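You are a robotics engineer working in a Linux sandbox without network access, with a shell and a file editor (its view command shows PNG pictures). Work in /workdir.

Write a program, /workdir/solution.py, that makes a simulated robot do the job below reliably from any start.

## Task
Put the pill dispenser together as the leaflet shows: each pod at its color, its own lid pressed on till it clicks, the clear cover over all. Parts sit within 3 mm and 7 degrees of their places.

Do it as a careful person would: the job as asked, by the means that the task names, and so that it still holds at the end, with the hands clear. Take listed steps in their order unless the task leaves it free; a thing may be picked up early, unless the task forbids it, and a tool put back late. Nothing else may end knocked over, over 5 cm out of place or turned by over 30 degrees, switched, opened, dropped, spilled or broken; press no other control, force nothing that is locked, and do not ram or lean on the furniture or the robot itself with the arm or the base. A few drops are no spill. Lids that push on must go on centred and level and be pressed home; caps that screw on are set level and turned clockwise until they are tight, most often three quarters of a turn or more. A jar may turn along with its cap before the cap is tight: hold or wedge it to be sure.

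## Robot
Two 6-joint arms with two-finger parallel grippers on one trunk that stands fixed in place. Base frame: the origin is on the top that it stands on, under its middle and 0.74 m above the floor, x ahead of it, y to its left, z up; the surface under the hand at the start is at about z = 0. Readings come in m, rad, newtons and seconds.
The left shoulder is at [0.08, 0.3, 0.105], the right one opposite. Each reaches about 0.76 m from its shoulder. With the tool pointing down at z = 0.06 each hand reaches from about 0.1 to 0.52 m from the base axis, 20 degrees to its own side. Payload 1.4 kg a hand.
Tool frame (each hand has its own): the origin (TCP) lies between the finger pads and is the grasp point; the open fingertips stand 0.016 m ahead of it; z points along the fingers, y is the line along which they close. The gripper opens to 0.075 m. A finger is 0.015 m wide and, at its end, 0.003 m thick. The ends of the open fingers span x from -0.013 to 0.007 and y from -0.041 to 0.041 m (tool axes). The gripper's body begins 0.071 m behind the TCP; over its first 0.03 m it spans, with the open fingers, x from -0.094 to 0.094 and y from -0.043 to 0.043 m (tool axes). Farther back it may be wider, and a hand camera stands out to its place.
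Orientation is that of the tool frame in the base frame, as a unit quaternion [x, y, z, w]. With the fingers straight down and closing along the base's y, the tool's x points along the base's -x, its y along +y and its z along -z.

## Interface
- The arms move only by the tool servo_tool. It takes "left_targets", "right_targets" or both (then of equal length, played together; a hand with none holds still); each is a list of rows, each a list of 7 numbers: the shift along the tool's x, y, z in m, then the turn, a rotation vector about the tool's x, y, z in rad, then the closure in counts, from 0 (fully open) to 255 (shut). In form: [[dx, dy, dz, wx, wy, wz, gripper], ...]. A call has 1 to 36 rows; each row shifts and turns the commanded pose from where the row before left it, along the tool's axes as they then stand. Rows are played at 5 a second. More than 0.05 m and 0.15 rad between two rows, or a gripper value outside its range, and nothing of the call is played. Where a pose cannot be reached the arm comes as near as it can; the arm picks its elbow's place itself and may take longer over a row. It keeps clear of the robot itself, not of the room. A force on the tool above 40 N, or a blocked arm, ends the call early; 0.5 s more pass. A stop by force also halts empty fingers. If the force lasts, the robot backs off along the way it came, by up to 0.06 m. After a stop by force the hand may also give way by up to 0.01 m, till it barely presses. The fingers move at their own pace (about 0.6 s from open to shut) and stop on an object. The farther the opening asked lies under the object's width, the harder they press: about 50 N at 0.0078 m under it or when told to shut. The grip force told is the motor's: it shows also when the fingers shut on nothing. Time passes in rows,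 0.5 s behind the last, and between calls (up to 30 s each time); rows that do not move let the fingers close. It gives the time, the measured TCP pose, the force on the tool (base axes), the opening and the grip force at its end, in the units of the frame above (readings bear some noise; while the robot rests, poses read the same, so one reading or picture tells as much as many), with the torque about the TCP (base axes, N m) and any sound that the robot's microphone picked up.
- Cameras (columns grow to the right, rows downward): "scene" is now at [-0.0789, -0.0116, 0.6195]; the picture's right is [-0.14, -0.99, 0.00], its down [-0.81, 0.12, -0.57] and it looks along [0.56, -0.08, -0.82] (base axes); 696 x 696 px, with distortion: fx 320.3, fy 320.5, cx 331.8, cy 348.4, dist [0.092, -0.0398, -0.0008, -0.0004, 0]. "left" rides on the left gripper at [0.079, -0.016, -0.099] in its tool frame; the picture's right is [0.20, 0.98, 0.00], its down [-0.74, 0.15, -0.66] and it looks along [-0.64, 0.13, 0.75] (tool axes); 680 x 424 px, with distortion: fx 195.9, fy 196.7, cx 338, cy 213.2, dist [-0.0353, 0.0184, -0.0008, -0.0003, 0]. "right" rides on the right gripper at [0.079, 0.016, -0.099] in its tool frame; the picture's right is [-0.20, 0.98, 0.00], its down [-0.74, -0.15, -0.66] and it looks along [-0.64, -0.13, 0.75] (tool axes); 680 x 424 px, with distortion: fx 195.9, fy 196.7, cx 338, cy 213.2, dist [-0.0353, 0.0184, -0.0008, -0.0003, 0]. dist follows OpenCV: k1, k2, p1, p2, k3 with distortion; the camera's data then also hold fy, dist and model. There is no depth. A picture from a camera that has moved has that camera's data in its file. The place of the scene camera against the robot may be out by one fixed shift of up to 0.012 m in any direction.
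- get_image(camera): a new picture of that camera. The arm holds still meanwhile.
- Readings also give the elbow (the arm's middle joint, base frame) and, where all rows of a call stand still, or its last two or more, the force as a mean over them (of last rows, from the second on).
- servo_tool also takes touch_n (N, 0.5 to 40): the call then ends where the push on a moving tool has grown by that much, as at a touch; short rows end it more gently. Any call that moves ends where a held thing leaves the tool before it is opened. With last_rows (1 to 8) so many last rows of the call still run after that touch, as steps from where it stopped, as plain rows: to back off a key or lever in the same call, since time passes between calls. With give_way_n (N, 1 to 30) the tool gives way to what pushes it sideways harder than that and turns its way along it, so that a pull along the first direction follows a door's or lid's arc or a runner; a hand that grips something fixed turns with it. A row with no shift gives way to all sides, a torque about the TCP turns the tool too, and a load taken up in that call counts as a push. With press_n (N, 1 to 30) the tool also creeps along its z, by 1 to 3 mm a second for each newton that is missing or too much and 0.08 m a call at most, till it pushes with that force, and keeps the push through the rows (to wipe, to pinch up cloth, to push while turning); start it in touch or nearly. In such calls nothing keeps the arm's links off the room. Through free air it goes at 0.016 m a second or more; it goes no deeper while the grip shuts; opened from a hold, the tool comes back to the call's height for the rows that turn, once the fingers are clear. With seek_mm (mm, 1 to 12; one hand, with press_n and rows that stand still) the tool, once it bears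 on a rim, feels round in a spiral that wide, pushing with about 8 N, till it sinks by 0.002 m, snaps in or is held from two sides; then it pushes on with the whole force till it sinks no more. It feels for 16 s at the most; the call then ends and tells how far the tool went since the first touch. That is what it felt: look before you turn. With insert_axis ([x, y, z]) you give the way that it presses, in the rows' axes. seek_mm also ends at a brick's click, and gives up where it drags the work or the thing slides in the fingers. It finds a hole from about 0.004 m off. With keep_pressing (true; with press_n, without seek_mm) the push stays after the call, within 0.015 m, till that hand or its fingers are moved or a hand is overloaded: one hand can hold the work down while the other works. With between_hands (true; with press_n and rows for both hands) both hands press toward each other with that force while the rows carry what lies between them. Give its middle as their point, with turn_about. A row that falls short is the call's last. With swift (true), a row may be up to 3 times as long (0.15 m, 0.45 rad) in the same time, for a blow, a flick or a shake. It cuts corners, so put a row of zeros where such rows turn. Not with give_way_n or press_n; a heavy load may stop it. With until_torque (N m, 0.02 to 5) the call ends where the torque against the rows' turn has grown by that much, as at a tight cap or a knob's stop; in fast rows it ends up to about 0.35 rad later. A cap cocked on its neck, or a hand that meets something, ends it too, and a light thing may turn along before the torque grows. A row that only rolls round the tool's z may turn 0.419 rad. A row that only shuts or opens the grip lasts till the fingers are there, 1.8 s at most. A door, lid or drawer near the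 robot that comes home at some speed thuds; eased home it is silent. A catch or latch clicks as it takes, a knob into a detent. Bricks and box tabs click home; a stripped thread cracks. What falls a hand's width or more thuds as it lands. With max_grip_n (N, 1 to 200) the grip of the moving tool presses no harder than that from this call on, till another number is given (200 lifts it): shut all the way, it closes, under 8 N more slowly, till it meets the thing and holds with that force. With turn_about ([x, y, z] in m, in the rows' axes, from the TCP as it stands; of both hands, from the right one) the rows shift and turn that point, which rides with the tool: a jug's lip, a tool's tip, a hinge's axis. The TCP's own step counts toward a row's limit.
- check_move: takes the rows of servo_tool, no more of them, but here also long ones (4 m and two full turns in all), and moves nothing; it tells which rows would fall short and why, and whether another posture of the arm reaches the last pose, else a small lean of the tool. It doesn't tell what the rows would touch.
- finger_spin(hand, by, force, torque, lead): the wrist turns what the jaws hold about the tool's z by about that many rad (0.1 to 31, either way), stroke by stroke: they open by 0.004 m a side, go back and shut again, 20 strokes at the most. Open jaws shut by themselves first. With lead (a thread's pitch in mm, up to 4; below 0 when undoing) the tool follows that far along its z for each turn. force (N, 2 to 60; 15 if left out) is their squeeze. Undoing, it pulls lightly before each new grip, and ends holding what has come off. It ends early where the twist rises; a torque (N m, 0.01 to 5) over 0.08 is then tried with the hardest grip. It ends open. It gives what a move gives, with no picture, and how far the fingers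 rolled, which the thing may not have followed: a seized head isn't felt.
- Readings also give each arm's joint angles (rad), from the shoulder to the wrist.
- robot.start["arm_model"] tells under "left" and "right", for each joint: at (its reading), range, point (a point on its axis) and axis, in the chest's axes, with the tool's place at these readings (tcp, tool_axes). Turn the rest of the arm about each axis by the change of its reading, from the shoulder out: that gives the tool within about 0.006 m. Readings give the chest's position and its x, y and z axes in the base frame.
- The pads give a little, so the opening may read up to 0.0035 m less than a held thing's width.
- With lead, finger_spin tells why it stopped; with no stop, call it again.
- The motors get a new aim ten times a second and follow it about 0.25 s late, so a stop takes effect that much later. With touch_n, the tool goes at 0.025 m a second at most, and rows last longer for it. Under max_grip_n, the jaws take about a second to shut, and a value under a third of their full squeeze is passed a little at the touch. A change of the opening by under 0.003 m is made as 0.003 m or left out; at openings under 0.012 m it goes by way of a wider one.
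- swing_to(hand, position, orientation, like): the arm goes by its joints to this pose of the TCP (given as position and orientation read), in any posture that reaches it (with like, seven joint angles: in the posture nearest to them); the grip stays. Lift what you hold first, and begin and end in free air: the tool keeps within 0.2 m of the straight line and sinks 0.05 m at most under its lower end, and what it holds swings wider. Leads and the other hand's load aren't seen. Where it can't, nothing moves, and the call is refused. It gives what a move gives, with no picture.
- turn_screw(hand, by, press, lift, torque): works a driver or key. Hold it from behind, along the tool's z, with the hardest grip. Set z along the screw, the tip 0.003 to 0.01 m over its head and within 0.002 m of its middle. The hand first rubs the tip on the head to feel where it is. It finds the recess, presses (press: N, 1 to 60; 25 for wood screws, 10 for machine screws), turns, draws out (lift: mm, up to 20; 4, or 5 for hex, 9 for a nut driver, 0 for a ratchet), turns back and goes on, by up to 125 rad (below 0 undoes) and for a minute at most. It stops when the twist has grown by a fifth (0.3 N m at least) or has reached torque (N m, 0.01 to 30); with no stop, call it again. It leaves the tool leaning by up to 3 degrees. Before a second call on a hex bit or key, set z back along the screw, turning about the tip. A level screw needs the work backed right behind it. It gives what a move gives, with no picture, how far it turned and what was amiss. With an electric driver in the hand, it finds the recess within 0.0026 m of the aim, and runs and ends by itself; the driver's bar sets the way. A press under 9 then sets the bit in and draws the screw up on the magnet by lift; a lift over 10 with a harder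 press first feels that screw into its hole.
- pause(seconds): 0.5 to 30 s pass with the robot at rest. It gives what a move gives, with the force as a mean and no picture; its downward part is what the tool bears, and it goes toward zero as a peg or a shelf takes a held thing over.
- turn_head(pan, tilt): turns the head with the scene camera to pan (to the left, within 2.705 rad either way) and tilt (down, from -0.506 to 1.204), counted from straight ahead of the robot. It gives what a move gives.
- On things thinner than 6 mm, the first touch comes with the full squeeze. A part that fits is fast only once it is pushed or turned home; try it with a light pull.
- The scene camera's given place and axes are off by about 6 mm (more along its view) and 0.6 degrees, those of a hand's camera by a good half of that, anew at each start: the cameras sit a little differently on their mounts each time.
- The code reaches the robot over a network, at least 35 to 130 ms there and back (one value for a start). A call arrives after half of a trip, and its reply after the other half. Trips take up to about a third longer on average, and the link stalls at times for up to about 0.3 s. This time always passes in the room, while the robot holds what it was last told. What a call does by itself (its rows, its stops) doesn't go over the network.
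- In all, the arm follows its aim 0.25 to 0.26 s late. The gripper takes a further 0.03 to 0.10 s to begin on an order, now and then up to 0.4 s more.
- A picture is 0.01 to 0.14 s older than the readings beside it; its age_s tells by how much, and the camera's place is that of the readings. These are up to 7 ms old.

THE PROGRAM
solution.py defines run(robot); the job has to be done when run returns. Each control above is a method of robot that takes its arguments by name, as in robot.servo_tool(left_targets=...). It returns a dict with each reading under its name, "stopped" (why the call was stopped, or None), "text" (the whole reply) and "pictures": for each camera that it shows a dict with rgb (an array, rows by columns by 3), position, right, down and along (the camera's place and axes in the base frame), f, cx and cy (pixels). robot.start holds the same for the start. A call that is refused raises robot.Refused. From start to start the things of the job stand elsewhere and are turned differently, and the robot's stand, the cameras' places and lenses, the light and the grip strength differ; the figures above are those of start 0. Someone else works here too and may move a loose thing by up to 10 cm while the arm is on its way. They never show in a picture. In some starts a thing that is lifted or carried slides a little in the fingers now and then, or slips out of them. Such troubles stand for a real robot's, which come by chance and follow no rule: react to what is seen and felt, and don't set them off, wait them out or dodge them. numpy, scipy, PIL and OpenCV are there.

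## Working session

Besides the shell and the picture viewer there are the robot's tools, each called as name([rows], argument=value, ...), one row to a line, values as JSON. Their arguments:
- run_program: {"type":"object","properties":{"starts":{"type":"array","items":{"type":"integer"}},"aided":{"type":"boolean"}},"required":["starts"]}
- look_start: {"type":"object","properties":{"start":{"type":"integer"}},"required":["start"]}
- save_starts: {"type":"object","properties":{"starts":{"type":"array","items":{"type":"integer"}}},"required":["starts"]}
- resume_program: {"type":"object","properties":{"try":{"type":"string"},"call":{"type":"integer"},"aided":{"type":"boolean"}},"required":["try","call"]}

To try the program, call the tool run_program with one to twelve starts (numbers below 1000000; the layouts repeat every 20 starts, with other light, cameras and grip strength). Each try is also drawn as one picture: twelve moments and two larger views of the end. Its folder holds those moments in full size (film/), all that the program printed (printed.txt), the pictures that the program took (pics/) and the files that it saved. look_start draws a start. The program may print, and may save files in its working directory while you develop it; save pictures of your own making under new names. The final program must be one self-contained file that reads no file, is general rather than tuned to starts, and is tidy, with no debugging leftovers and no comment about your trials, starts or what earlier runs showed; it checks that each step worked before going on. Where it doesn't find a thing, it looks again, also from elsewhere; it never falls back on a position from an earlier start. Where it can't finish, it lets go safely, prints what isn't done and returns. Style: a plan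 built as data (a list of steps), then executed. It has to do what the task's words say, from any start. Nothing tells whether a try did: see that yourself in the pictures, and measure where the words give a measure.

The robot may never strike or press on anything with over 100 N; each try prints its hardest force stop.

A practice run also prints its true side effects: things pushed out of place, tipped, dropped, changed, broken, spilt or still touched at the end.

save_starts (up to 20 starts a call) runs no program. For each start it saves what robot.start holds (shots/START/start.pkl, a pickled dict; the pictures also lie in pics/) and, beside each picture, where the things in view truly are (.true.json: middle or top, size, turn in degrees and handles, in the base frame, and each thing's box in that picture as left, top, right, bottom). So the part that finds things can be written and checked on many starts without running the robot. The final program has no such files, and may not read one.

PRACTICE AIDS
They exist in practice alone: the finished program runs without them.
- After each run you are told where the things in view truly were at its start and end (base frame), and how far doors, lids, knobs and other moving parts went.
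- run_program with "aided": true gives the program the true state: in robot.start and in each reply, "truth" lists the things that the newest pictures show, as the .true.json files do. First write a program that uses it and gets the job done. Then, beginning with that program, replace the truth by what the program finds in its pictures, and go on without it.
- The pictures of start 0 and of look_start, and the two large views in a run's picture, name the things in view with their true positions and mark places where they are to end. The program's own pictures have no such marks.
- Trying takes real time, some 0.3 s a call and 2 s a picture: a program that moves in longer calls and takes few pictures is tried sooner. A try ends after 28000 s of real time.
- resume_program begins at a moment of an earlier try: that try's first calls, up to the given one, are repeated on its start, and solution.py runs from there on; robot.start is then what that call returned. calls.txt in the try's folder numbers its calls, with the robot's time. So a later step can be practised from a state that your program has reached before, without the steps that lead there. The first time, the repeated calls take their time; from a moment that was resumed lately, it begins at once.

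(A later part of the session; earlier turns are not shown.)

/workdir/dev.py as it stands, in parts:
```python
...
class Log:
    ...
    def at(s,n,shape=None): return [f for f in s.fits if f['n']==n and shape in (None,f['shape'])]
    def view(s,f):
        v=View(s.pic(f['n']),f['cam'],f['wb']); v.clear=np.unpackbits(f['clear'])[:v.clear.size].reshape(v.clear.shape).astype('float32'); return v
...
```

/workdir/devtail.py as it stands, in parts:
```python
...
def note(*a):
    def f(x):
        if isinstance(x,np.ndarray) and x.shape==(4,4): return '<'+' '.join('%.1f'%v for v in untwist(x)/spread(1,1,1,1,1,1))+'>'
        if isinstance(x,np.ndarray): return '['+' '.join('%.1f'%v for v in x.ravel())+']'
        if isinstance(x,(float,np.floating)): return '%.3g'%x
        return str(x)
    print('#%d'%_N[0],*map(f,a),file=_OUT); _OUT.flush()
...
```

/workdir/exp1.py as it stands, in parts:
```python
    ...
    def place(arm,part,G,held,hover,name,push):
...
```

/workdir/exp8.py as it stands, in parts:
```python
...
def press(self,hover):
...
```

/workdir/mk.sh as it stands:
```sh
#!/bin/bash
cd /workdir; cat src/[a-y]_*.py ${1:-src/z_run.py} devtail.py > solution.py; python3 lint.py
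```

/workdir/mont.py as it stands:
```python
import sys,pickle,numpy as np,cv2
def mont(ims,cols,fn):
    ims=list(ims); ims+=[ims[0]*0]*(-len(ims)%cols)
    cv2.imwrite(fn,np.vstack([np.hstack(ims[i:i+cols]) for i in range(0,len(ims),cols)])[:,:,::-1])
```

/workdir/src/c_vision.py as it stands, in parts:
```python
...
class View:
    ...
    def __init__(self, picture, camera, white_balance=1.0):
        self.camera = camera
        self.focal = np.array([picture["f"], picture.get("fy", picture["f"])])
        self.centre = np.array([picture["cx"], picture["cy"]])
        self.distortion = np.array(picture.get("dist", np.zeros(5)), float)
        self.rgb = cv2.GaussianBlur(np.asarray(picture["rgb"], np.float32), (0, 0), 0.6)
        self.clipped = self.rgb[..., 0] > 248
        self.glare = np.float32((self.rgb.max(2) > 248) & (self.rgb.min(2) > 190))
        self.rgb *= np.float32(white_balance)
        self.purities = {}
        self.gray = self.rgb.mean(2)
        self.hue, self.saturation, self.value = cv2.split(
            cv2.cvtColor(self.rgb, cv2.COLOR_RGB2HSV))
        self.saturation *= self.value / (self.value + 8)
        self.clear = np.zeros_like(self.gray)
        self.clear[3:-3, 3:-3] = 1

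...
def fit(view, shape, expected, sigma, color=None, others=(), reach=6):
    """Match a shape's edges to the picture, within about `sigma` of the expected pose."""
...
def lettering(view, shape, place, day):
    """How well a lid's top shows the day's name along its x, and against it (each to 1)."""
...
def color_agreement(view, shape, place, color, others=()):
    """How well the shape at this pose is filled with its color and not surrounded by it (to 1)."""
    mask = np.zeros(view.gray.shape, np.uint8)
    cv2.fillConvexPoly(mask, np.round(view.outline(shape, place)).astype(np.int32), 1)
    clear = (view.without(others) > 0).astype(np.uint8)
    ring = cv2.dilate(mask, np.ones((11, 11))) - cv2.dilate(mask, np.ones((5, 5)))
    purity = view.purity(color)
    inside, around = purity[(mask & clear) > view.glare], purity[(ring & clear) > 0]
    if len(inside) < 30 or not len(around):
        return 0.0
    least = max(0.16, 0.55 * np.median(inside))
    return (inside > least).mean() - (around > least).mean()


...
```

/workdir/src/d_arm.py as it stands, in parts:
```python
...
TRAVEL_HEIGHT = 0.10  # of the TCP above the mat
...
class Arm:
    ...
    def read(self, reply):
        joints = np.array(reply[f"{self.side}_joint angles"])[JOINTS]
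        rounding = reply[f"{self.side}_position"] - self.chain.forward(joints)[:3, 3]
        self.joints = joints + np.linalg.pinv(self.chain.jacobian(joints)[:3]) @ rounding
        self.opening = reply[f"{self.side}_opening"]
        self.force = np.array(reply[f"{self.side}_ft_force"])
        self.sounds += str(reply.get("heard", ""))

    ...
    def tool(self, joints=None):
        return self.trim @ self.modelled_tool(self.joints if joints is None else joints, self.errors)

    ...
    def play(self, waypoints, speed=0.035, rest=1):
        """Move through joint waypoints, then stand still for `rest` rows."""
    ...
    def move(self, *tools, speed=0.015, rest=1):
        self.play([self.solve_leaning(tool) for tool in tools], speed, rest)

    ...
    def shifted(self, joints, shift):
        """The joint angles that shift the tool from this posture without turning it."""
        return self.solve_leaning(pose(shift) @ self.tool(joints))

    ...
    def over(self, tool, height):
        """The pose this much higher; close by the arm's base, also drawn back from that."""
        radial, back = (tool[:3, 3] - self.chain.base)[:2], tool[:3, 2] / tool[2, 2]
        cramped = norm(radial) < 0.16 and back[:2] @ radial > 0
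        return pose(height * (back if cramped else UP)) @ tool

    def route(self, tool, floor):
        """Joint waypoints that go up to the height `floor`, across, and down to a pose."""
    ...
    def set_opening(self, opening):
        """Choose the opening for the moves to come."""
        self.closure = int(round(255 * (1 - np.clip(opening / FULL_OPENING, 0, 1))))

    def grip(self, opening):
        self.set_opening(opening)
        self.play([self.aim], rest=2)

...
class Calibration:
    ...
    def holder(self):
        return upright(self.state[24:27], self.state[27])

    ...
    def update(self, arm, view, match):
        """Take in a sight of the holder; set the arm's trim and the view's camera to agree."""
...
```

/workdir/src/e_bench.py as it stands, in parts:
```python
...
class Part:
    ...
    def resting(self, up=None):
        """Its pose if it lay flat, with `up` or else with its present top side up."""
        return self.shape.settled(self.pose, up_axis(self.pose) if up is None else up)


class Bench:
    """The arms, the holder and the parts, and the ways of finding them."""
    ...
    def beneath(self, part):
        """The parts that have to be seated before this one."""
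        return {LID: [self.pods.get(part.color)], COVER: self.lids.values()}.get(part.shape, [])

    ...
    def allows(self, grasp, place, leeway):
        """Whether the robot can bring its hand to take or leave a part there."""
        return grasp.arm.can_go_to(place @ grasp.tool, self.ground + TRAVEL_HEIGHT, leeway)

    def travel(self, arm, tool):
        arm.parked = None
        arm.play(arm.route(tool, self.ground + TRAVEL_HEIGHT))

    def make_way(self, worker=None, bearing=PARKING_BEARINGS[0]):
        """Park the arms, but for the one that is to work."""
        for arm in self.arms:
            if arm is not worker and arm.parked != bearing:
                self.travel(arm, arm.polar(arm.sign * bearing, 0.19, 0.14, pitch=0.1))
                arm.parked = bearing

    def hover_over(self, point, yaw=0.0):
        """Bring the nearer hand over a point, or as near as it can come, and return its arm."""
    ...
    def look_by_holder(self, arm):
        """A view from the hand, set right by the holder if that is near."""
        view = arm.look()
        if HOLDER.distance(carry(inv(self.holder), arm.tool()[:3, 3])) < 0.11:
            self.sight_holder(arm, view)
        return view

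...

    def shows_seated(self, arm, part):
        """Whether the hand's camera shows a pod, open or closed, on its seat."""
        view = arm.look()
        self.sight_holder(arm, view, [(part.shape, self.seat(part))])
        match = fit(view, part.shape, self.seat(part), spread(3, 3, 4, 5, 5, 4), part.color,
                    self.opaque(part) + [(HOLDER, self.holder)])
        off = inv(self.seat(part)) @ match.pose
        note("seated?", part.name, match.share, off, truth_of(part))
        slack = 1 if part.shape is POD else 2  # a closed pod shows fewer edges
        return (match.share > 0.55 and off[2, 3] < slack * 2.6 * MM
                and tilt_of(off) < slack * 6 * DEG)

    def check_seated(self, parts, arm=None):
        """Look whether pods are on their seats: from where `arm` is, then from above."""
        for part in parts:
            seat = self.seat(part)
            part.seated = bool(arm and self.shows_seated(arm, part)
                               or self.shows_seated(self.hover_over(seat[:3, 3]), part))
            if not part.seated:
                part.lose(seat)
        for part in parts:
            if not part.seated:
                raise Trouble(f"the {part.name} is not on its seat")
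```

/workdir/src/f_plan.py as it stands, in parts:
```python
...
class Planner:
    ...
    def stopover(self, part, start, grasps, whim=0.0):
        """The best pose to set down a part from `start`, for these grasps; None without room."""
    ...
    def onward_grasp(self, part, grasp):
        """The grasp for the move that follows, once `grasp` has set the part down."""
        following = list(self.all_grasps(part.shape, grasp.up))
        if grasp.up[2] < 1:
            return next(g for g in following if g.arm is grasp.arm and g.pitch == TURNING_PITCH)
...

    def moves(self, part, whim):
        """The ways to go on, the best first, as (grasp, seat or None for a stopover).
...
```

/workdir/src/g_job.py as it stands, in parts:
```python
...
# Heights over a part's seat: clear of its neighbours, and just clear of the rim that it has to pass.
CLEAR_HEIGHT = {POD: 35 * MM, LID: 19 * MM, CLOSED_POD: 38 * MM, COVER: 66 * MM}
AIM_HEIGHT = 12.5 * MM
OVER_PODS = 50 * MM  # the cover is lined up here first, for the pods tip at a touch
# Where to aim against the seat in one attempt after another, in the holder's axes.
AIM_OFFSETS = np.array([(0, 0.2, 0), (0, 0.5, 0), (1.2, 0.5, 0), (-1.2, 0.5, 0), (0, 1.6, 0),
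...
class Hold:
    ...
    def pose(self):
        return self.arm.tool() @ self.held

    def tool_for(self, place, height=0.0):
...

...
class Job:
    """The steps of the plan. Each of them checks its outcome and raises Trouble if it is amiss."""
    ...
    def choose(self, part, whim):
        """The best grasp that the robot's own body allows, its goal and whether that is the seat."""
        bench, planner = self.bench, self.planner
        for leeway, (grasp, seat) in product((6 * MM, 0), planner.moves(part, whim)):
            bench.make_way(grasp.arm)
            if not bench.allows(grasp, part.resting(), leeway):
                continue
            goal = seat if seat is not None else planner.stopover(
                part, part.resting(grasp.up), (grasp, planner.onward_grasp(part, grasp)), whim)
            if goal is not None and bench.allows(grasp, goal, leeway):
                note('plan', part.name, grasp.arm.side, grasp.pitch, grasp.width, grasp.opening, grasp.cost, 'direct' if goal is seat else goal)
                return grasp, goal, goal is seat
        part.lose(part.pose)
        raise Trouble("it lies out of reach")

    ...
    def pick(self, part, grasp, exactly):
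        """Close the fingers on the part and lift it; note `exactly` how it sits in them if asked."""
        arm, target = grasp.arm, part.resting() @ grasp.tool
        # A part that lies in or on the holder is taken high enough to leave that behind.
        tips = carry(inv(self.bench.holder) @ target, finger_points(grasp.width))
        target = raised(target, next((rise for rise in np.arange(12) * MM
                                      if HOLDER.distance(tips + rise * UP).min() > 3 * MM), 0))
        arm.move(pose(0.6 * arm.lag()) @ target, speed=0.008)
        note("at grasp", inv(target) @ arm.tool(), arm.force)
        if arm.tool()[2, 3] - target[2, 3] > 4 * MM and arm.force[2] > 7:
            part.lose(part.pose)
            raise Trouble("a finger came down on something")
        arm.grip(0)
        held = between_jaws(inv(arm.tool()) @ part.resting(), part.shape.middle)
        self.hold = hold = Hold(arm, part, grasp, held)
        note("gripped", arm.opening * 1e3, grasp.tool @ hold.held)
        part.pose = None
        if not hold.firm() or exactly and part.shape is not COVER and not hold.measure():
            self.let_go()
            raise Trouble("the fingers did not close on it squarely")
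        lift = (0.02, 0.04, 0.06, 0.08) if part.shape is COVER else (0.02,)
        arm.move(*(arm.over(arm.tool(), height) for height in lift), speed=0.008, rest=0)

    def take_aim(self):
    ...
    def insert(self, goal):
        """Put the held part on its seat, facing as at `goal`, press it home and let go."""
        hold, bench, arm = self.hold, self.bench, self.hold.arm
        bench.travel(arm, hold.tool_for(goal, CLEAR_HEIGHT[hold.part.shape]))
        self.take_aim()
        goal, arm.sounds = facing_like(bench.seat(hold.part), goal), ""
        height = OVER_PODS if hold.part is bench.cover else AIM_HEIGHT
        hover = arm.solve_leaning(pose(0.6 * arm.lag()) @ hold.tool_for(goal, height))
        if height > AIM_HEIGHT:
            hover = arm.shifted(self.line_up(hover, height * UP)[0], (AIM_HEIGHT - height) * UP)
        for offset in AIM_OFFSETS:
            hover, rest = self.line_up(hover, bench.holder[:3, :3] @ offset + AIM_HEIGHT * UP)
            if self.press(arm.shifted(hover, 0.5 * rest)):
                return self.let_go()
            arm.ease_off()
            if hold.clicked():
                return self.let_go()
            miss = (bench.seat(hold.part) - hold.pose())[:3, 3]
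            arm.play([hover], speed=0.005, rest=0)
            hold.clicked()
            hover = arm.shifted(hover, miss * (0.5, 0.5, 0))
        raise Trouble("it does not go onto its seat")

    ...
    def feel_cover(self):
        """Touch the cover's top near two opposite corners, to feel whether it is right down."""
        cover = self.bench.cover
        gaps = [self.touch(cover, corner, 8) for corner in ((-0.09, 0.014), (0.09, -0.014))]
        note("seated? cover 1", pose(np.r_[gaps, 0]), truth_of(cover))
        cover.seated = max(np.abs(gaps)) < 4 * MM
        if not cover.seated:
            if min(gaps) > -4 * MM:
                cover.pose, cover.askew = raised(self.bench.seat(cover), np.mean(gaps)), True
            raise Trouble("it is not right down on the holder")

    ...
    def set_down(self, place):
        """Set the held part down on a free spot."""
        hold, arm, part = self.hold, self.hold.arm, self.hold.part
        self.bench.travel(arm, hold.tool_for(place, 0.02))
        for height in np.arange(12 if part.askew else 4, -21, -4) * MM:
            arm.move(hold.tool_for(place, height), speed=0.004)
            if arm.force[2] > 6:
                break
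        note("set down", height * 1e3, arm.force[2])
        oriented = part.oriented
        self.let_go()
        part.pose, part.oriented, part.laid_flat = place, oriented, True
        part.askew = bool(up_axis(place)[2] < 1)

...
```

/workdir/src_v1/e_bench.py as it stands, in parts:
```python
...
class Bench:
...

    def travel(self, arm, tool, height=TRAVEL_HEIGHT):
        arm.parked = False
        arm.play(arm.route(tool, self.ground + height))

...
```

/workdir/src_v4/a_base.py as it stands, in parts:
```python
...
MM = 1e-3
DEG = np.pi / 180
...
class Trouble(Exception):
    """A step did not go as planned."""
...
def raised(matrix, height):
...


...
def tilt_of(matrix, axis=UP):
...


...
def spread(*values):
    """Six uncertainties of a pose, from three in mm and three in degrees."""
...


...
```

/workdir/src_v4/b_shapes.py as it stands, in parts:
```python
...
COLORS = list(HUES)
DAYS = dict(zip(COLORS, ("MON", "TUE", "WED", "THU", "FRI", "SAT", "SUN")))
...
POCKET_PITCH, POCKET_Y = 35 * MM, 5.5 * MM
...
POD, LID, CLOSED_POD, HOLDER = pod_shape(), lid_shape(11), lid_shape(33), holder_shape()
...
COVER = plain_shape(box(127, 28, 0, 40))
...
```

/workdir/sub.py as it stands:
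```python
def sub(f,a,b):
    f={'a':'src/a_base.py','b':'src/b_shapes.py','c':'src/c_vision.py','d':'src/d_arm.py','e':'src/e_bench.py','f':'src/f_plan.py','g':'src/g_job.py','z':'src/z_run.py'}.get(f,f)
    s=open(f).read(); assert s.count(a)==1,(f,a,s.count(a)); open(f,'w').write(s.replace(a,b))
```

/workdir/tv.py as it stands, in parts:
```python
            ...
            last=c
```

```bash
cd /workdir && python3 - <<'E'
from sub import sub
sub('c','''        self.glare = np.float32((self.rgb.max(2) > 248) & (self.rgb.min(2) > 190))
''','''        self.glare = (self.rgb.max(2) > 248) & (self.rgb.min(2) > 190)
''')
sub('c','''purity[(mask & clear) > view.glare]''','''purity[(mask & clear & ~view.glare) > 0]''')
sub('g','''        for leeway, (grasp, seat) in product((6 * MM, 0), planner.moves(part, whim)):
            bench.make_way(grasp.arm)
            if not bench.allows(grasp, part.resting(), leeway):
                continue
            goal = seat if seat is not None else planner.stopover(
                part, part.resting(grasp.up), (grasp, planner.onward_grasp(part, grasp)), whim)
''','''        demands = ((6 * MM, True), (6 * MM, False), (0, False))
        for (leeway, foresight), (grasp, seat) in product(demands, planner.moves(part, whim)):
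            bench.make_way(grasp.arm)
            if not bench.allows(grasp, part.resting(), leeway):
                continue
            goal = seat
            if seat is None:
                grasps = [grasp, planner.onward_grasp(part, grasp)] if foresight else [grasp]
                goal = planner.stopover(part, part.resting(grasp.up), grasps, whim)
''')
sub('e','''    def shows_seated(self, arm, part):''','''    def shows_seated(self, arm, part, least=0.45):''')
sub('e','''        return (match.share > 0.55 and off''','''        return (match.share > least and off''')
sub('e','''bool(arm and self.shows_seated(arm, part)
''','''bool(arm and self.shows_seated(arm, part, least=0.8)
''')
sub('g','''        lift = (0.02, 0.04, 0.06, 0.08) if part.shape is COVER else (0.02,)
        arm.move(*(arm.over(arm.tool(), height) for height in lift), speed=0.008, rest=0)
''','''        self.lift()

    def lift(self):
        """Raise the held part gently; the cover so far that it clears the pods even if it slides."""
        arm, rise = self.hold.arm, 0.02
        if self.hold.part.shape is COVER:
            rise = self.bench.ground + COVER_TRAVEL_HEIGHT - arm.tool()[2, 3]
        arm.move(*(arm.over(arm.tool(), share * rise) for share in (0.25, 0.5, 0.75, 1)),
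                 speed=0.008, rest=0)
''')
sub('g','''OVER_PODS = 50 * MM  # the cover is lined up here first, for the pods tip at a touch
''','''OVER_PODS = 55 * MM  # the cover is lined up here first, for the pods tip at a touch
COVER_TRAVEL_HEIGHT = 0.122  # of the TCP above the mat
''')
sub('g','COVER: 66 * MM}','COVER: 70 * MM}')
sub('g','''            if self.press(arm.shifted(hover, 0.5 * rest)):
''','''            # A slide of the clear cover does not show, so its height is felt once it is let go.
            if self.press(arm.shifted(hover, 0.5 * rest)) or hold.part is bench.cover:
''')
sub('g','''        self.bench.travel(arm, hold.tool_for(place, 0.02))
        for height in np.arange(12 if part.askew else 4, -21, -4) * MM:
''','''        above, first = (20, 12 if part.askew else 4)  # mm
        if part.shape is COVER:
            self.lift()
            above, first = 84, 28
        self.bench.travel(arm, hold.tool_for(place, above * MM))
        for height in np.arange(first, -21, -4) * MM:
''')
E
cat exp8.py; cat exp6.py; grep -n "plan cover" runs/021*/notes.txt | grep -v start49 | cut -c1-70; sed -n 1,4p runs/021_start47/calls.txt
```

```text
# stress: red lid -> left unclicked for top press; orange lid -> clicked then lifted; yellow -> clicked then carried off
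_press=Job.press; _done=set()
def press(self,hover):
    global FIRM_PUSH
    h=self.hold; n=h.part.name; first=n not in _done
    if n in('red lid','green lid') and first:
        FIRM_PUSH=5; r=_press(self,h.arm.shifted(hover,3*MM*UP)); FIRM_PUSH=32
        if r: _done.add(n)
        return r
    r=_press(self,hover)
    if r and first and n=='orange lid': _done.add(n); return False
    if r and first and n=='yellow lid': _done.add(n); raise Trouble('TEST')
    return r
Job.press=press
C4=COLORS[:4]


# ---------------------------------------------------------------- the plan

PLAN = ([("find the holder and the parts", Job.survey)]
        + [(f"put the {color} pod at its color", Job.fit_part, f"{color} pod") for color in C4]
        + [(f"press the {color} lid on", Job.fit_part, f"{color} lid") for color in C4]
        + [("take the hands clear", Job.stand_clear)])
PASSES = 3  # each further pass takes up the steps that are not done yet


def run(robot):
    job = Job(robot)
    for _ in range(PASSES):
        undone = []
        for wording, step, *arguments in PLAN:
            try:
                step(job, *arguments)
            except Trouble as trouble:
                undone.append(f"Not done: {wording} ({trouble})")
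        if not undone:
            break
    print("\n".join(undone) or "The pill dispenser is assembled.")
_ins=Job.insert; _done=set()
def insert(self,turn):
    h=self.hold; b=self.bench
    if h.part.name in _done: return _ins(self,turn)
    _done.add(h.part.name)
    rng=np.random.default_rng(int(abs(b.holder[0,3])*1e7))
    P=b.seat(h.part)@pose((*rng.normal(size=2)*.009,0),(0,0,rng.normal()*.1))@turn
    b.travel(h.arm,h.tool_for(P,CLEAR_HEIGHT[h.part.shape]+.005)); h.arm.grip(.07); h.arm.grip(0)
    raise Trouble('DROPPED')
Job.insert=insert


# ---------------------------------------------------------------- the plan

PLAN = ([("find the holder and the parts", Job.survey)]
        + [(f"put the {color} pod at its color", Job.fit_part, f"{color} pod") for color in COLORS]
        + [(f"press the {color} lid on", Job.fit_part, f"{color} lid") for color in COLORS]
        + [("put the cover over all", Job.fit_part, "cover"),
           ("take the hands clear", Job.stand_clear)])
PASSES = 3  # each further pass takes up the steps that are not done yet


def run(robot):
    job = Job(robot)
    for _ in range(PASSES):
        undone = []
        for wording, step, *arguments in PLAN:
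            try:
                step(job, *arguments)
            except Trouble as trouble:
                undone.append(f"Not done: {wording} ({trouble})")
        if not undone:
            break
    print("\n".join(undone) or "The pill dispenser is assembled.")
runs/021_start43/notes.txt:340:#475 plan cover right 0 0.056 0.075 0 d
runs/021_start44/notes.txt:355:#540 plan cover right 0 0.056 0.075 0 d
runs/021_start46/notes.txt:331:#454 plan cover left 0 0.056 0.075 0 di
runs/021_start47/notes.txt:395:#509 plan cover left 0 0.056 0.075 0 di
runs/021_start48/notes.txt:283:#406 plan cover left 0 0.056 0.075 0 di
runs/021_start50/notes.txt:523:#686 plan cover left 0 0.056 0.075 0 di
runs/021_start51/notes.txt:355:#488 plan cover right 0 0.056 0.075 0 d
1 0.1 s get_image
2 0.1 s get_image
3 3.4 s servo_tool
4 6.5 s servo_tool
```

```bash
cd /workdir && python3 - <<'E'
from sub import sub
sub('g','''        self.lift()

    def lift(self):
        """Raise the held part gently; the cover so far that it clears the pods even if it slides."""
        arm, rise = self.hold.arm, 0.02
        if self.hold.part.shape is COVER:
            rise = self.bench.ground + COVER_TRAVEL_HEIGHT - arm.tool()[2, 3]
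        arm.move(*(arm.over(arm.tool(), share * rise) for share in (0.25, 0.5, 0.75, 1)),
                 speed=0.008, rest=0)
''','''
    def bring(self, place, height):
        """Lift the held part gently and carry it to this height over a place."""
        hold, arm, floor, rise = self.hold, self.hold.arm, TRAVEL_HEIGHT, 0.02
        if hold.part.shape is COVER:
            floor = COVER_TRAVEL_HEIGHT
            rise = self.bench.ground + floor - arm.tool()[2, 3]
        steps = (*np.arange(0.02, rise, 0.02), rise)
        arm.move(*(arm.over(arm.tool(), step) for step in steps), speed=0.008, rest=0)
        self.bench.travel(arm, hold.tool_for(place, height), floor)
''')
sub('g','''        above, first = (20, 12 if part.askew else 4)  # mm
        if part.shape is COVER:
            self.lift()
            above, first = 84, 28
        self.bench.travel(arm, hold.tool_for(place, above * MM))
        for height in np.arange(first, -21, -4) * MM:
''','''        self.bring(place, 0.02)
        for height in np.arange(12, -21, -4) * MM:
''')
sub('g','''        bench.travel(arm, hold.tool_for(goal, CLEAR_HEIGHT[hold.part.shape]))
''','''        self.bring(goal, CLEAR_HEIGHT[hold.part.shape])
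''')
sub('g','0.122  # of the TCP above the mat','0.122  # it clears the pods even if it slides in the fingers')
sub('e','''    def travel(self, arm, tool):
        arm.parked = None
        arm.play(arm.route(tool, self.ground + TRAVEL_HEIGHT))''','''    def travel(self, arm, tool, height=TRAVEL_HEIGHT):
        arm.parked = None
        arm.play(arm.route(tool, self.ground + height))''')
z=open('src/z_run.py').read().replace('in COLORS','in C3')
open('exp9.py','w').write('''
C3=['red','purple']
_ins=Job.insert; _done=set(); _ben=Bench.beneath
Bench.beneath=lambda s,p:[q for q in _ben(s,p) if q.color in C3]
def insert(self,goal):
    h=self.hold; b=self.bench
    if h.part.shape is COVER and not _done:
        _done.add(1); k=int(np.searchsorted([-.08,-.02,.02,.1],b.holder[1,3])); note('STRESS',k); print('STRESS',k)
        if k==4:
            h.arm.move(raised(h.arm.tool(),.08)); h.arm.set_opening(.075); h.arm.move(pose((-.05,0,0))@h.arm.tool()); raise Trouble('DROPPED')
        h.held=h.held@pose(np.array([(0,4,0),(8,0,0),(0,-9,0),(0,-5.5,0)][k])*MM)
    return _ins(self,goal)
Job.insert=insert
'''+z)
E
./mk.sh exp9.py
```

```text
(no output)
```

run_program(starts=[43,51,46,47,48], aided=true)

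```text
start 43: the program ran to its end; ended at 377 s after 253 calls; force stops 0; side effects: none; picture: runs/022_start43/film.png
truly, at the start (base frame, m): red pill pod middle [0.367, 0.121, 0.017], turned -125.0 degrees; orange pill pod middle [0.17, 0.009, 0.011], turned -26.0 degrees; yellow pill pod middle [0.455, 0.161, 0.017], turned -71.0 degrees; green pill pod middle [0.338, 0.197, 0.017], turned -95.0 degrees; teal pill pod middle [0.481, 0.077, 0.017], turned -34.0 degrees; blue pill pod middle [0.26, 0.149, 0.017], turned 114.0 degrees; purple pill pod middle [0.377, 0.065, 0.017], turned -91.0 degrees; dispenser cover middle [0.47, -0.099, 0.023], turned -107.0 degrees; red pod lid middle [0.28, -0.363, 0.009], turned 145.0 degrees; orange pod lid middle [0.451, -0.284, 0.009], turned 73.0 degrees; yellow pod lid middle [0.348, -0.308, 0.009], turned 76.0 degrees; green pod lid middle [0.438, -0.407, 0.009], turned -28.0 degrees; teal pod lid middle [0.21, -0.224, 0.008], turned -27.0 degrees; blue pod lid middle [0.355, -0.369, 0.009], turned -90.0 degrees; purple pod lid middle [0.318, -0.442, 0.009], turned 80.0 degrees; pill pod board middle [0.368, -0.12, 0.0], turned -93.0 degrees
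truly, at the end (base frame, m): red pill pod middle [0.337, -0.014, 0.029], turned -92.0 degrees; orange pill pod middle [0.17, 0.009, 0.011], turned -26.0 degrees; yellow pill pod middle [0.455, 0.161, 0.017], turned -71.0 degrees; green pill pod middle [0.338, 0.197, 0.017], turned -95.0 degrees; teal pill pod middle [0.481, 0.077, 0.017], turned -34.0 degrees; blue pill pod middle [0.26, 0.149, 0.017], turned 114.0 degrees; purple pill pod middle [0.328, -0.222, 0.029], turned -93.0 degrees; dispenser cover middle [0.334, -0.118, 0.035], turned -93.0 degrees; red pod lid middle [0.337, -0.014, 0.043], turned -92.0 degrees; orange pod lid middle [0.451, -0.284, 0.009], turned 73.0 degrees; yellow pod lid middle [0.348, -0.308, 0.009], turned 76.0 degrees; green pod lid middle [0.438, -0.407, 0.009], turned -28.0 degrees; teal pod lid middle [0.209, -0.224, 0.008], turned -27.0 degrees; blue pod lid middle [0.355, -0.369, 0.009], turned -90.0 degrees; purple pod lid middle [0.328, -0.222, 0.043], turned -93.0 degrees; coral towel middle [0.298, -0.652, 0.019], its own corners [[0.264, -0.537, 0.003], [0.22, -0.643, 0.004], [0.194, -0.761, 0.005], [0.294, -0.558, 0.04]], 29% lying open
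purple pod: the fingers did not close on it squarely
red lid: stopped in row 5 (right hand): the held thing left the tool; the commanded pose is now the measured one
STRESS 0
The pill dispenser is assembled.

start 51: the program ran to its end; ended at 414 s after 275 calls; force stops 0; side effects: none; picture: runs/022_start51/film.png
truly, at the start (base frame, m): red pill pod middle [0.347, 0.201, 0.012], turned -92.0 degrees; orange pill pod middle [0.199, 0.164, 0.012], turned 90.0 degrees; yellow pill pod middle [0.437, 0.192, 0.012], turned -93.0 degrees; green pill pod middle [0.309, 0.271, 0.012], turned -98.0 degrees; teal pill pod middle [0.407, 0.136, 0.012], turned 57.0 degrees; blue pill pod middle [0.161, 0.246, 0.006], turned -81.0 degrees; purple pill pod middle [0.34, 0.137, 0.012], turned -94.0 degrees; dispenser cover middle [0.416, -0.05, 0.018], turned 93.0 degrees; red pod lid middle [0.206, -0.287, 0.003], turned -99.0 degrees; orange pod lid middle [0.392, -0.241, 0.003], turned -91.0 degrees; yellow pod lid middle [0.302, -0.231, 0.003], turned -102.0 degrees; green pod lid middle [0.353, -0.347, 0.003], turned 147.0 degrees; teal pod lid middle [0.139, -0.223, 0.001], turned -174.0 degrees; blue pod lid middle [0.296, -0.296, 0.003], turned -93.0 degrees; purple pod lid middle [0.244, -0.356, 0.003], turned -101.0 degrees; pill pod board middle [0.321, -0.047, -0.005], turned -96.0 degrees
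truly, at the end (base frame, m): red pill pod middle [0.297, 0.059, 0.024], turned -96.0 degrees; orange pill pod middle [0.199, 0.164, 0.012], turned 90.0 degrees; yellow pill pod middle [0.437, 0.192, 0.012], turned -93.0 degrees; green pill pod middle [0.309, 0.271, 0.012], turned -98.0 degrees; teal pill pod middle [0.407, 0.136, 0.012], turned 57.0 degrees; blue pill pod middle [0.161, 0.246, 0.006], turned -81.0 degrees; purple pill pod middle [0.275, -0.147, 0.024], turned -96.0 degrees; dispenser cover middle [0.286, -0.042, 0.03], turned 84.0 degrees; red pod lid middle [0.297, 0.059, 0.038], turned -96.0 degrees; orange pod lid middle [0.392, -0.241, 0.003], turned -91.0 degrees; yellow pod lid middle [0.302, -0.231, 0.003], turned -102.0 degrees; green pod lid middle [0.353, -0.347, 0.003], turned 147.0 degrees; teal pod lid middle [0.139, -0.223, 0.001], turned -174.0 degrees; blue pod lid middle [0.296, -0.296, 0.003], turned -93.0 degrees; purple pod lid middle [0.275, -0.147, 0.038], turned -96.0 degrees; coral towel middle [0.224, -0.575, 0.014], its own corners [[0.196, -0.459, -0.002], [0.146, -0.562, -0.002], [0.114, -0.678, -0.001], [0.225, -0.481, 0.034]], 29% lying open
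red pod: stopped in row 1 (left hand): the held thing left the tool; the commanded pose is now the measured one
red pod: stopped in row 4 (left hand): the held thing left the tool; the commanded pose is now the measured one
STRESS 1
The pill dispenser is assembled.

start 46: the program ran to its end; ended at 638 s after 438 calls; force stops 1, the hardest at 42 N; side effects: none; picture: runs/022_start46/film.png
truly, at the start (base frame, m): red pill pod middle [0.283, 0.227, 0.016], turned -80.0 degrees; orange pill pod middle [0.207, 0.159, 0.016], turned -140.0 degrees; yellow pill pod middle [0.366, 0.298, 0.016], turned 166.0 degrees; green pill pod middle [0.251, 0.308, 0.016], turned -83.0 degrees; teal pill pod middle [0.406, 0.201, 0.016], turned -75.0 degrees; blue pill pod middle [0.108, 0.17, 0.01], turned 127.0 degrees; purple pill pod middle [0.317, 0.187, 0.016], turned -79.0 degrees; dispenser cover middle [0.431, 0.018, 0.022], turned -81.0 degrees; red pod lid middle [0.299, -0.257, 0.008], turned -84.0 degrees; orange pod lid middle [0.466, -0.164, 0.008], turned -76.0 degrees; yellow pod lid middle [0.377, -0.178, 0.008], turned -87.0 degrees; green pod lid middle [0.454, -0.235, 0.008], turned -177.0 degrees; teal pod lid middle [0.204, -0.169, 0.005], turned -119.0 degrees; blue pod lid middle [0.388, -0.242, 0.008], turned -78.0 degrees; purple pod lid middle [0.346, -0.349, 0.008], turned -156.0 degrees; coral towel middle [0.392, -0.531, 0.018], its own corners [[0.334, -0.426, 0.002], [0.313, -0.538, 0.003], [0.313, -0.659, 0.004], [0.368, -0.439, 0.039]], 29% lying open
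truly, at the end (base frame, m): red pill pod middle [0.295, 0.103, 0.028], turned -81.0 degrees; orange pill pod middle [0.207, 0.159, 0.016], turned -140.0 degrees; yellow pill pod middle [0.366, 0.298, 0.016], turned 166.0 degrees; green pill pod middle [0.252, 0.308, 0.016], turned -83.0 degrees; teal pill pod middle [0.406, 0.202, 0.016], turned -75.0 degrees; blue pill pod middle [0.108, 0.17, 0.01], turned 127.0 degrees; purple pill pod middle [0.33, -0.102, 0.028], turned -81.0 degrees; dispenser cover middle [0.312, -0.002, 0.034], turned -81.0 degrees; red pod lid middle [0.295, 0.103, 0.042], turned -81.0 degrees; orange pod lid middle [0.466, -0.163, 0.008], turned -76.0 degrees; yellow pod lid middle [0.377, -0.178, 0.008], turned -87.0 degrees; green pod lid middle [0.454, -0.235, 0.008], turned -177.0 degrees; teal pod lid middle [0.204, -0.169, 0.005], turned -118.0 degrees; blue pod lid middle [0.388, -0.242, 0.008], turned -78.0 degrees; purple pod lid middle [0.33, -0.102, 0.042], turned -81.0 degrees; coral towel middle [0.392, -0.531, 0.018], its own corners [[0.334, -0.426, 0.002], [0.313, -0.538, 0.003], [0.313, -0.659, 0.004], [0.368, -0.439, 0.039]], 29% lying open
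STRESS 2
cover: stopped in row 8 (left hand): the force on the tool passed its limit at 42 N (the readings are from after the stop); the commanded pose is now the measured one
cover: the red lid is not on its seat
purple lid: it is no longer where it was
purple lid: it is no longer where it was
purple lid: it is no longer where it was
The pill dispenser is assembled.

start 47: the program ran to its end; ended at 261 s after 187 calls; force stops 0; side effects: none; picture: runs/022_start47/film.png
truly, at the start (base frame, m): red pill pod middle [0.3, 0.299, 0.014], turned 94.0 degrees; orange pill pod middle [0.119, 0.185, 0.008], turned -14.0 degrees; yellow pill pod middle [0.385, 0.318, 0.014], turned -144.0 degrees; green pill pod middle [0.229, 0.324, 0.014], turned -59.0 degrees; teal pill pod middle [0.39, 0.233, 0.014], turned -77.0 degrees; blue pill pod middle [0.17, 0.282, 0.014], turned 3.0 degrees; purple pill pod middle [0.301, 0.222, 0.014], turned -81.0 degrees; dispenser cover middle [0.387, 0.063, 0.02], turned 96.0 degrees; red pod lid middle [0.245, -0.227, 0.006], turned -146.0 degrees; orange pod lid middle [0.411, -0.144, 0.006], turned -109.0 degrees; yellow pod lid middle [0.328, -0.155, 0.006], turned 176.0 degrees; green pod lid middle [0.452, -0.239, 0.006], turned 80.0 degrees; teal pod lid middle [0.098, -0.153, 0.0], turned 179.0 degrees; blue pod lid middle [0.387, -0.223, 0.006], turned -163.0 degrees; purple pod lid middle [0.315, -0.279, 0.006], turned -88.0 degrees; coral towel middle [0.344, -0.498, 0.016], its own corners [[0.29, -0.39, 0.0], [0.265, -0.502, 0.0], [0.259, -0.622, 0.001], [0.324, -0.405, 0.037]], 29% lying open
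truly, at the end (base frame, m): red pill pod middle [0.276, 0.139, 0.026], turned 97.0 degrees; orange pill pod middle [0.119, 0.185, 0.008], turned -14.0 degrees; yellow pill pod middle [0.385, 0.318, 0.014], turned -144.0 degrees; green pill pod middle [0.229, 0.324, 0.014], turned -59.0 degrees; teal pill pod middle [0.39, 0.233, 0.014], turned -77.0 degrees; blue pill pod middle [0.17, 0.282, 0.014], turned 3.0 degrees; purple pill pod middle [0.301, -0.069, 0.026], turned -84.0 degrees; dispenser cover middle [0.288, 0.034, 0.032], turned 97.0 degrees; red pod lid middle [0.276, 0.139, 0.04], turned -83.0 degrees; orange pod lid middle [0.411, -0.144, 0.006], turned -109.0 degrees; yellow pod lid middle [0.328, -0.155, 0.006], turned 176.0 degrees; green pod lid middle [0.452, -0.239, 0.006], turned 80.0 degrees; teal pod lid middle [0.098, -0.153, 0.0], turned 179.0 degrees; blue pod lid middle [0.387, -0.222, 0.006], turned -163.0 degrees; purple pod lid middle [0.301, -0.069, 0.04], turned -83.0 degrees; coral towel middle [0.344, -0.498, 0.016], its own corners [[0.29, -0.39, 0.0], [0.265, -0.502, 0.0], [0.259, -0.622, 0.001], [0.324, -0.405, 0.037]], 29% lying open
STRESS 3
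The pill dispenser is assembled.

start 48: the program ran to its end; ended at 259 s after 185 calls; force stops 0; side effects: none; picture: runs/022_start48/film.png
truly, at the start (base frame, m): red pill pod middle [0.309, 0.571, 0.017], turned 88.0 degrees; orange pill pod middle [0.169, 0.405, 0.017], turned 157.0 degrees; yellow pill pod middle [0.403, 0.548, 0.017], turned 173.0 degrees; green pill pod middle [0.238, 0.592, 0.017], turned 68.0 degrees; teal pill pod middle [0.389, 0.483, 0.017], turned -146.0 degrees; blue pill pod middle [0.004, 0.481, 0.011], turned -164.0 degrees; purple pill pod middle [0.307, 0.481, 0.017], turned -148.0 degrees; dispenser cover middle [0.429, 0.262, 0.023], turned 84.0 degrees; red pod lid middle [0.243, 0.02, 0.009], turned -89.0 degrees; orange pod lid middle [0.397, 0.074, 0.009], turned -47.0 degrees; yellow pod lid middle [0.309, 0.099, 0.009], turned -120.0 degrees; green pod lid middle [0.419, -0.008, 0.009], turned 173.0 degrees; teal pod lid middle [0.193, 0.075, 0.009], turned 2.0 degrees; blue pod lid middle [0.321, 0.012, 0.009], turned -71.0 degrees; purple pod lid middle [0.292, -0.042, 0.009], turned -91.0 degrees; coral towel middle [0.309, -0.262, 0.019], its own corners [[0.262, -0.151, 0.003], [0.23, -0.261, 0.004], [0.218, -0.382, 0.005], [0.295, -0.169, 0.04]], 29% lying open
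truly, at the end (base frame, m): red pill pod middle [0.275, 0.377, 0.029], turned 94.0 degrees; orange pill pod middle [0.169, 0.405, 0.017], turned 157.0 degrees; yellow pill pod middle [0.403, 0.548, 0.017], turned 173.0 degrees; teal pill pod middle [0.389, 0.483, 0.017], turned -146.0 degrees; blue pill pod middle [0.004, 0.481, 0.011], turned -164.0 degrees; purple pill pod middle [0.288, 0.169, 0.029], turned 94.0 degrees; dispenser cover middle [0.282, 0.271, 0.035], turned 93.0 degrees; red pod lid middle [0.275, 0.377, 0.043], turned -87.0 degrees; orange pod lid middle [0.397, 0.074, 0.009], turned -47.0 degrees; yellow pod lid middle [0.309, 0.099, 0.009], turned -120.0 degrees; green pod lid middle [0.419, -0.008, 0.009], turned 173.0 degrees; teal pod lid middle [0.193, 0.075, 0.009], turned 2.0 degrees; blue pod lid middle [0.321, 0.012, 0.009], turned -71.0 degrees; purple pod lid middle [0.288, 0.169, 0.043], turned -87.0 degrees; pill pod holder middle [0.277, 0.272, 0.013], turned -86.0 degrees; coral towel middle [0.309, -0.262, 0.019], its own corners [[0.262, -0.151, 0.003], [0.23, -0.261, 0.004], [0.218, -0.382, 0.005], [0.295, -0.169, 0.04]], 29% lying open
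STRESS 4
cover: DROPPED
The pill dispenser is assembled.
```

```bash
cd /workdir && ./mk.sh; g() { grep "^#[0-9]* \(plan\|sight\|hunt\|TROUB\|at grasp\|gripped\|held\|set down\)" runs/$1/notes.txt | grep -B$3 -A1 "$2" | cut -c1-115; }; g 022_start51 "left the tool" 4; echo; g 022_start43 "squarely\|left the tool" 4; echo; g 021_start44 "left the tool" 3; python3 tv.py 022_start51 "red pill" 28 36 1
```

```text
#30 sight red pod 0.865 <365.1 197.5 3.1 0.0 0.0 87.8> 
#31 at grasp <1.2 -0.7 -0.3 -0.1 0.4 -0.4> [0.0 0.0 1.7]
#32 gripped 41.2 <-1.8 0.0 -0.2 0.0 0.3 -0.0>
#33 held 1 <0.8 0.3 -0.1 0.0 0.1 0.1> T[346, 201, 12] -91.0 0
#35 TROUBLE red pod stopped in row 1 (left hand): the held thing left the tool; the commanded pose is now the measu
#47 hunt red pod [364.1 199.1 30.8] 0.856 <363.8 196.8 -0.8 -4.2 2.6 87.8> T[346, 201, 12] -91.0 0
--
#72 sight red pod 0.779 <251.1 230.5 1.0 0.0 0.0 88.6> 
#73 at grasp <0.6 0.7 0.0 0.1 0.1 0.4> [0.1 -0.9 0.9]
#74 gripped 40.9 <-0.2 -0.0 0.4 -0.0 0.3 0.0>
#75 held 0.896 <-0.3 0.2 -0.1 0.0 -0.1 0.3> T[233, 234, 12] -91.0 0
#77 TROUBLE red pod stopped in row 4 (left hand): the held thing left the tool; the commanded pose is now the measu
#89 hunt red pod [279.2 190.1 82.5] 0.837 <261.5 225.3 -0.3 -1.1 -1.7 90.7> T[244, 228, 12] -90.0 0

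#58 sight purple pod 0.817 <379.8 60.9 -0.0 0.0 0.0 88.2> 
#59 at grasp <1.0 0.9 3.2 -0.5 0.9 0.6> [6.6 7.4 1.5]
#60 gripped 41.2 <-1.9 0.0 -0.4 0.0 0.0 0.0>
#61 held 0.304 <-0.2 0.7 -0.1 -0.1 -0.1 0.4> T[385, 68, 22] -91.0 1
#64 TROUBLE purple pod the fingers did not close on it squarely
#72 hunt purple pod [380.7 60.7 0.0] 0.807 <379.1 66.3 -8.0 11.2 -3.5 -89.3> T[385, 69, 17] -92.0 0
--
#119 sight red lid 0.753 <259.2 -368.3 2.0 0.0 0.0 144.2> 
#120 at grasp <0.8 0.3 -0.0 0.1 0.0 0.3> [-0.7 0.7 1.9]
#121 gripped 40.8 <-0.6 -0.0 0.4 -0.0 0.1 0.0>
#122 held 1 <-0.7 -0.4 -2.5 0.0 -0.0 0.2> T[281, -362, 9] 145.0 0
#124 TROUBLE red lid stopped in row 5 (right hand): the held thing left the tool; the commanded pose is now the mea
#136 hunt red lid [284.9 -348.7 81.8] 0.818 <268.9 -369.0 0.2 8.2 -2.1 143.8> T[287, -363, 9] 145.0 0

#185 at grasp <0.3 -0.3 -1.7 0.1 0.3 -0.3> [-0.3 1.3 2.2]
#186 gripped 41 <0.7 -0.0 -0.9 -0.0 -0.5 0.0>
#187 held 0.85 <0.3 0.1 -0.1 0.0 0.1 -0.1> T[138, -102, 6] -180.0 0
#189 TROUBLE blue pod stopped in row 5 (right hand): the held thing left the tool; the commanded pose is now the me
#201 hunt blue pod [191.0 -105.1 67.6] 0.828 <172.2 -75.0 -14.1 11.2 -1.8 -177.5> T[160, -75, 6] -178.0 0
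--
#472 sight purple lid 0.547 <362.5 -467.2 -5.3 7.0 -13.2 120.0> ASKEW
#473 at grasp <-0.1 1.5 -1.0 -0.4 0.3 -0.2> [-0.1 -0.1 2.4]
#474 gripped 30.8 <-0.0 0.2 -0.6 -0.4 0.0 -0.0>
#476 TROUBLE purple lid stopped in row 12 (right hand): the held thing left the tool; the commanded pose is now the
#488 hunt purple lid [258.0 -299.7 57.4] 0.797 <269.5 -312.8 -7.1 0.4 -1.5 -83.7> T[253, -313, 3] 96.0 0
    28 red pill pod ((347, 201, 12), -92.0, 0)
29 left 4 [348. 208.  50.] [1. 1. 2.] 61 
31 left 5 [348. 208.  22.] [0. 0. 2.] 61 
32 left 3 [348. 209.  22.] [-1.  0.  3.] 41 
    32 red pill pod ((346, 201, 12), -91.0, 0)
34 left 3 [349. 208.  39.] [-0.  0. -2.] 42 
    34 red pill pod ((347, 201, 12), -91.0, 0)
35 left 10 [348. 209.  50.] [ 0. -1. -2.] 0 
    35 red pill pod ((346, 201, 12), -91.0, 0)
36 left 3 [348. 209.  50.] [ 2. -1.  0.] 0 
```

```bash
cd /workdir && cat > c7.py <<'E'
exec(open('dev.py').read())
import re
for run in sorted(r for p in sys.argv[1:] for r in glob.glob('runs/'+p)):
    t=open(run+'/notes.txt').read(); t=t[t.index('plan cover'):]
    ns=[int(m[1]) for m in re.finditer(r'#(\d+) holder.*\n#\d+ touch 24',t)][:2]
    L=Log(run[5:]); T={}
    for n in ns:
        for _,_,o in L.log[:n]: T.update({x['name']:x for x in o.get('truth',[])})
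        f=max(L.at(n,'HOLDER'),key=lambda f:f['share']); v=L.view(f); H=f['pose']
        S={c:H@pose(((k-3)*POCKET_PITCH,POCKET_Y,.012)) for k,c in enumerate(COLORS)}; o=''
        for c in COLORS:
            m=fit(v,CLOSED_POD,S[c],spread(3,3,4,5,5,4),c,[(CLOSED_POD,S[d]) for d in COLORS if d!=c]+[(HOLDER,H)])
            off=inv(S[c])@m.pose
            o+=' |%s%d %d %d %d'%('*'*(T[c+' pill pod']['tilt']>5),m.share*100,off[2,3]*1e3,tilt_of(off)/DEG,100*lettering(v,CLOSED_POD,m.pose,DAYS[c]).max())
        print(run[6:8]+run[-2:],o)
E
python3 c7.py '020*4[38]' '021*'
```

```text
2043  |*20 4 2 36 |84 1 1 80 |81 0 1 81 |35 0 1 87 |92 0 2 89 |95 0 0 15 |0 0 0 5
2043  |*54 6 1 31 |94 -1 1 69 |100 0 1 76 |97 0 0 26 |39 0 0 16 |66 0 1 60 |24 -5 4 71
2048  |69 -3 5 84 |98 -1 4 89 |94 -1 4 77 |60 -3 3 70 |88 0 4 88 |*25 0 1 35 |*0 0 0 13
2048  |95 1 1 75 |93 0 1 87 |92 0 1 80 |66 -2 2 86 |88 0 1 84 |*34 4 3 27 |*0 0 0 35
2143  |0 0 0 87 |0 0 0 87 |0 0 0 73 |0 0 0 86 |78 0 0 89 |38 0 0 18 |0 0 0 8
2143  |62 0 1 66 |69 0 2 67 |46 0 1 78 |12 0 0 23 |31 0 5 21 |34 0 2 46 |4 0 0 48
2144  |62 -1 2 89 |98 0 1 91 |100 0 0 86 |77 -1 2 92 |96 0 0 90 |100 0 0 57 |0 0 0 10
2144  |97 0 0 69 |83 0 0 78 |91 0 1 78 |62 0 0 82 |83 0 3 21 |92 -1 2 84 |60 -2 2 88
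2146  |72 0 3 89 |76 -1 2 88 |86 0 1 29 |25 0 0 28 |66 0 1 38 |100 2 6 28 |0 0 0 27
2146  |78 0 1 57 |82 0 0 58 |86 0 1 52 |71 0 2 24 |56 0 1 20 |68 0 5 78 |4 0 1 85
2147  |69 -4 4 63 |75 -1 3 41 |51 -3 1 18 |60 1 5 23 |86 1 5 40 |80 1 2 39 |85 0 2 30
2147  |93 0 1 26 |66 0 1 26 |0 0 0 26 |0 0 0 20 |49 2 2 63 |67 0 3 70 |1 0 0 79
2148  |46 -1 1 83 |95 0 1 88 |97 0 1 76 |39 -1 1 78 |88 1 0 88 |96 1 0 89 |95 0 0 32
2148  |92 1 0 76 |86 1 0 87 |87 1 0 82 |71 0 1 86 |91 0 0 86 |74 0 5 81 |1 0 0 77
2150  |91 0 2 88 |82 0 3 87 |87 -1 1 22 |86 1 3 29 |75 0 1 43 |80 1 1 45 |88 0 2 34
2150  |0 0 0 27 |0 0 0 26 |0 0 0 23 |0 0 0 11 |70 0 0 73 |87 0 1 73 |45 -3 1 84
2151  |28 -1 2 77 |62 -1 1 81 |71 0 2 23 |67 0 1 80 |78 1 1 74 |80 0 1 72 |81 0 1 57
2151  |0 0 0 24 |0 0 0 25 |0 0 0 29 |0 0 0 12 |54 0 2 69 |76 1 2 79 |10 0 0 82
```

```bash
cd /workdir && python3 - <<'E'
from sub import sub
s=open('src/e_bench.py').read()
open('src/e_bench.py','w').write(s.rstrip('\n')+'''

    def names_show(self):
        """Whether each lid's name shows in its place through the cover, from one side or another."""
        unread = list(self.beneath(self.cover))
        for yaw, lid in product((0.0, 1.0, -1.0), unread):
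            if lid in unread:
                view = self.look_by_holder(self.hover_over(self.seat(lid)[:3, 3], yaw))
                unread = [each for each in unread if 0.5 > lettering(
                    view, each.shape, self.seat(each), DAYS[each.color]).max()]
                note("unread", [each.color for each in unread])
        return not unread
''')
sub('g','''        cover.seated = max(np.abs(gaps)) < 4 * MM
''','''        cover.seated = max(np.abs(gaps)) < 4 * MM and self.bench.names_show()
''')
sub('g','it is not right down on the holder','it is not right down over seven upright pods')
z=open('src/z_run.py').read().replace('in COLORS','in C3')
open('exp9.py','w').write('''
C3=['red','orange','yellow']
_ins=Job.insert; _done=set(); _ben=Bench.beneath; _ns=Bench.names_show
Bench.beneath=lambda s,p:[q for q in _ben(s,p) if q.color in C3]
def names_show(s):
    r=_ns(s) and 1 in _done; _done.add(1); return r
Bench.names_show=names_show
def insert(self,goal):
    h=self.hold; b=self.bench
    if h.part.name in _done or h.part.color in ('red',None): return _ins(self,goal)
    _done.add(h.part.name)
    rng=np.random.default_rng(int(abs(b.holder[0,3])*1e7))
    self.bring(goal@pose((*rng.normal(size=2)*.012,0),(0,0,rng.normal()*.1)),CLEAR_HEIGHT[h.part.shape]+.01); h.arm.grip(.07); h.arm.grip(0)
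    raise Trouble('DROPPED')
Job.insert=insert
'''+z)
E
./mk.sh exp9.py
```

```text
(no output)
```

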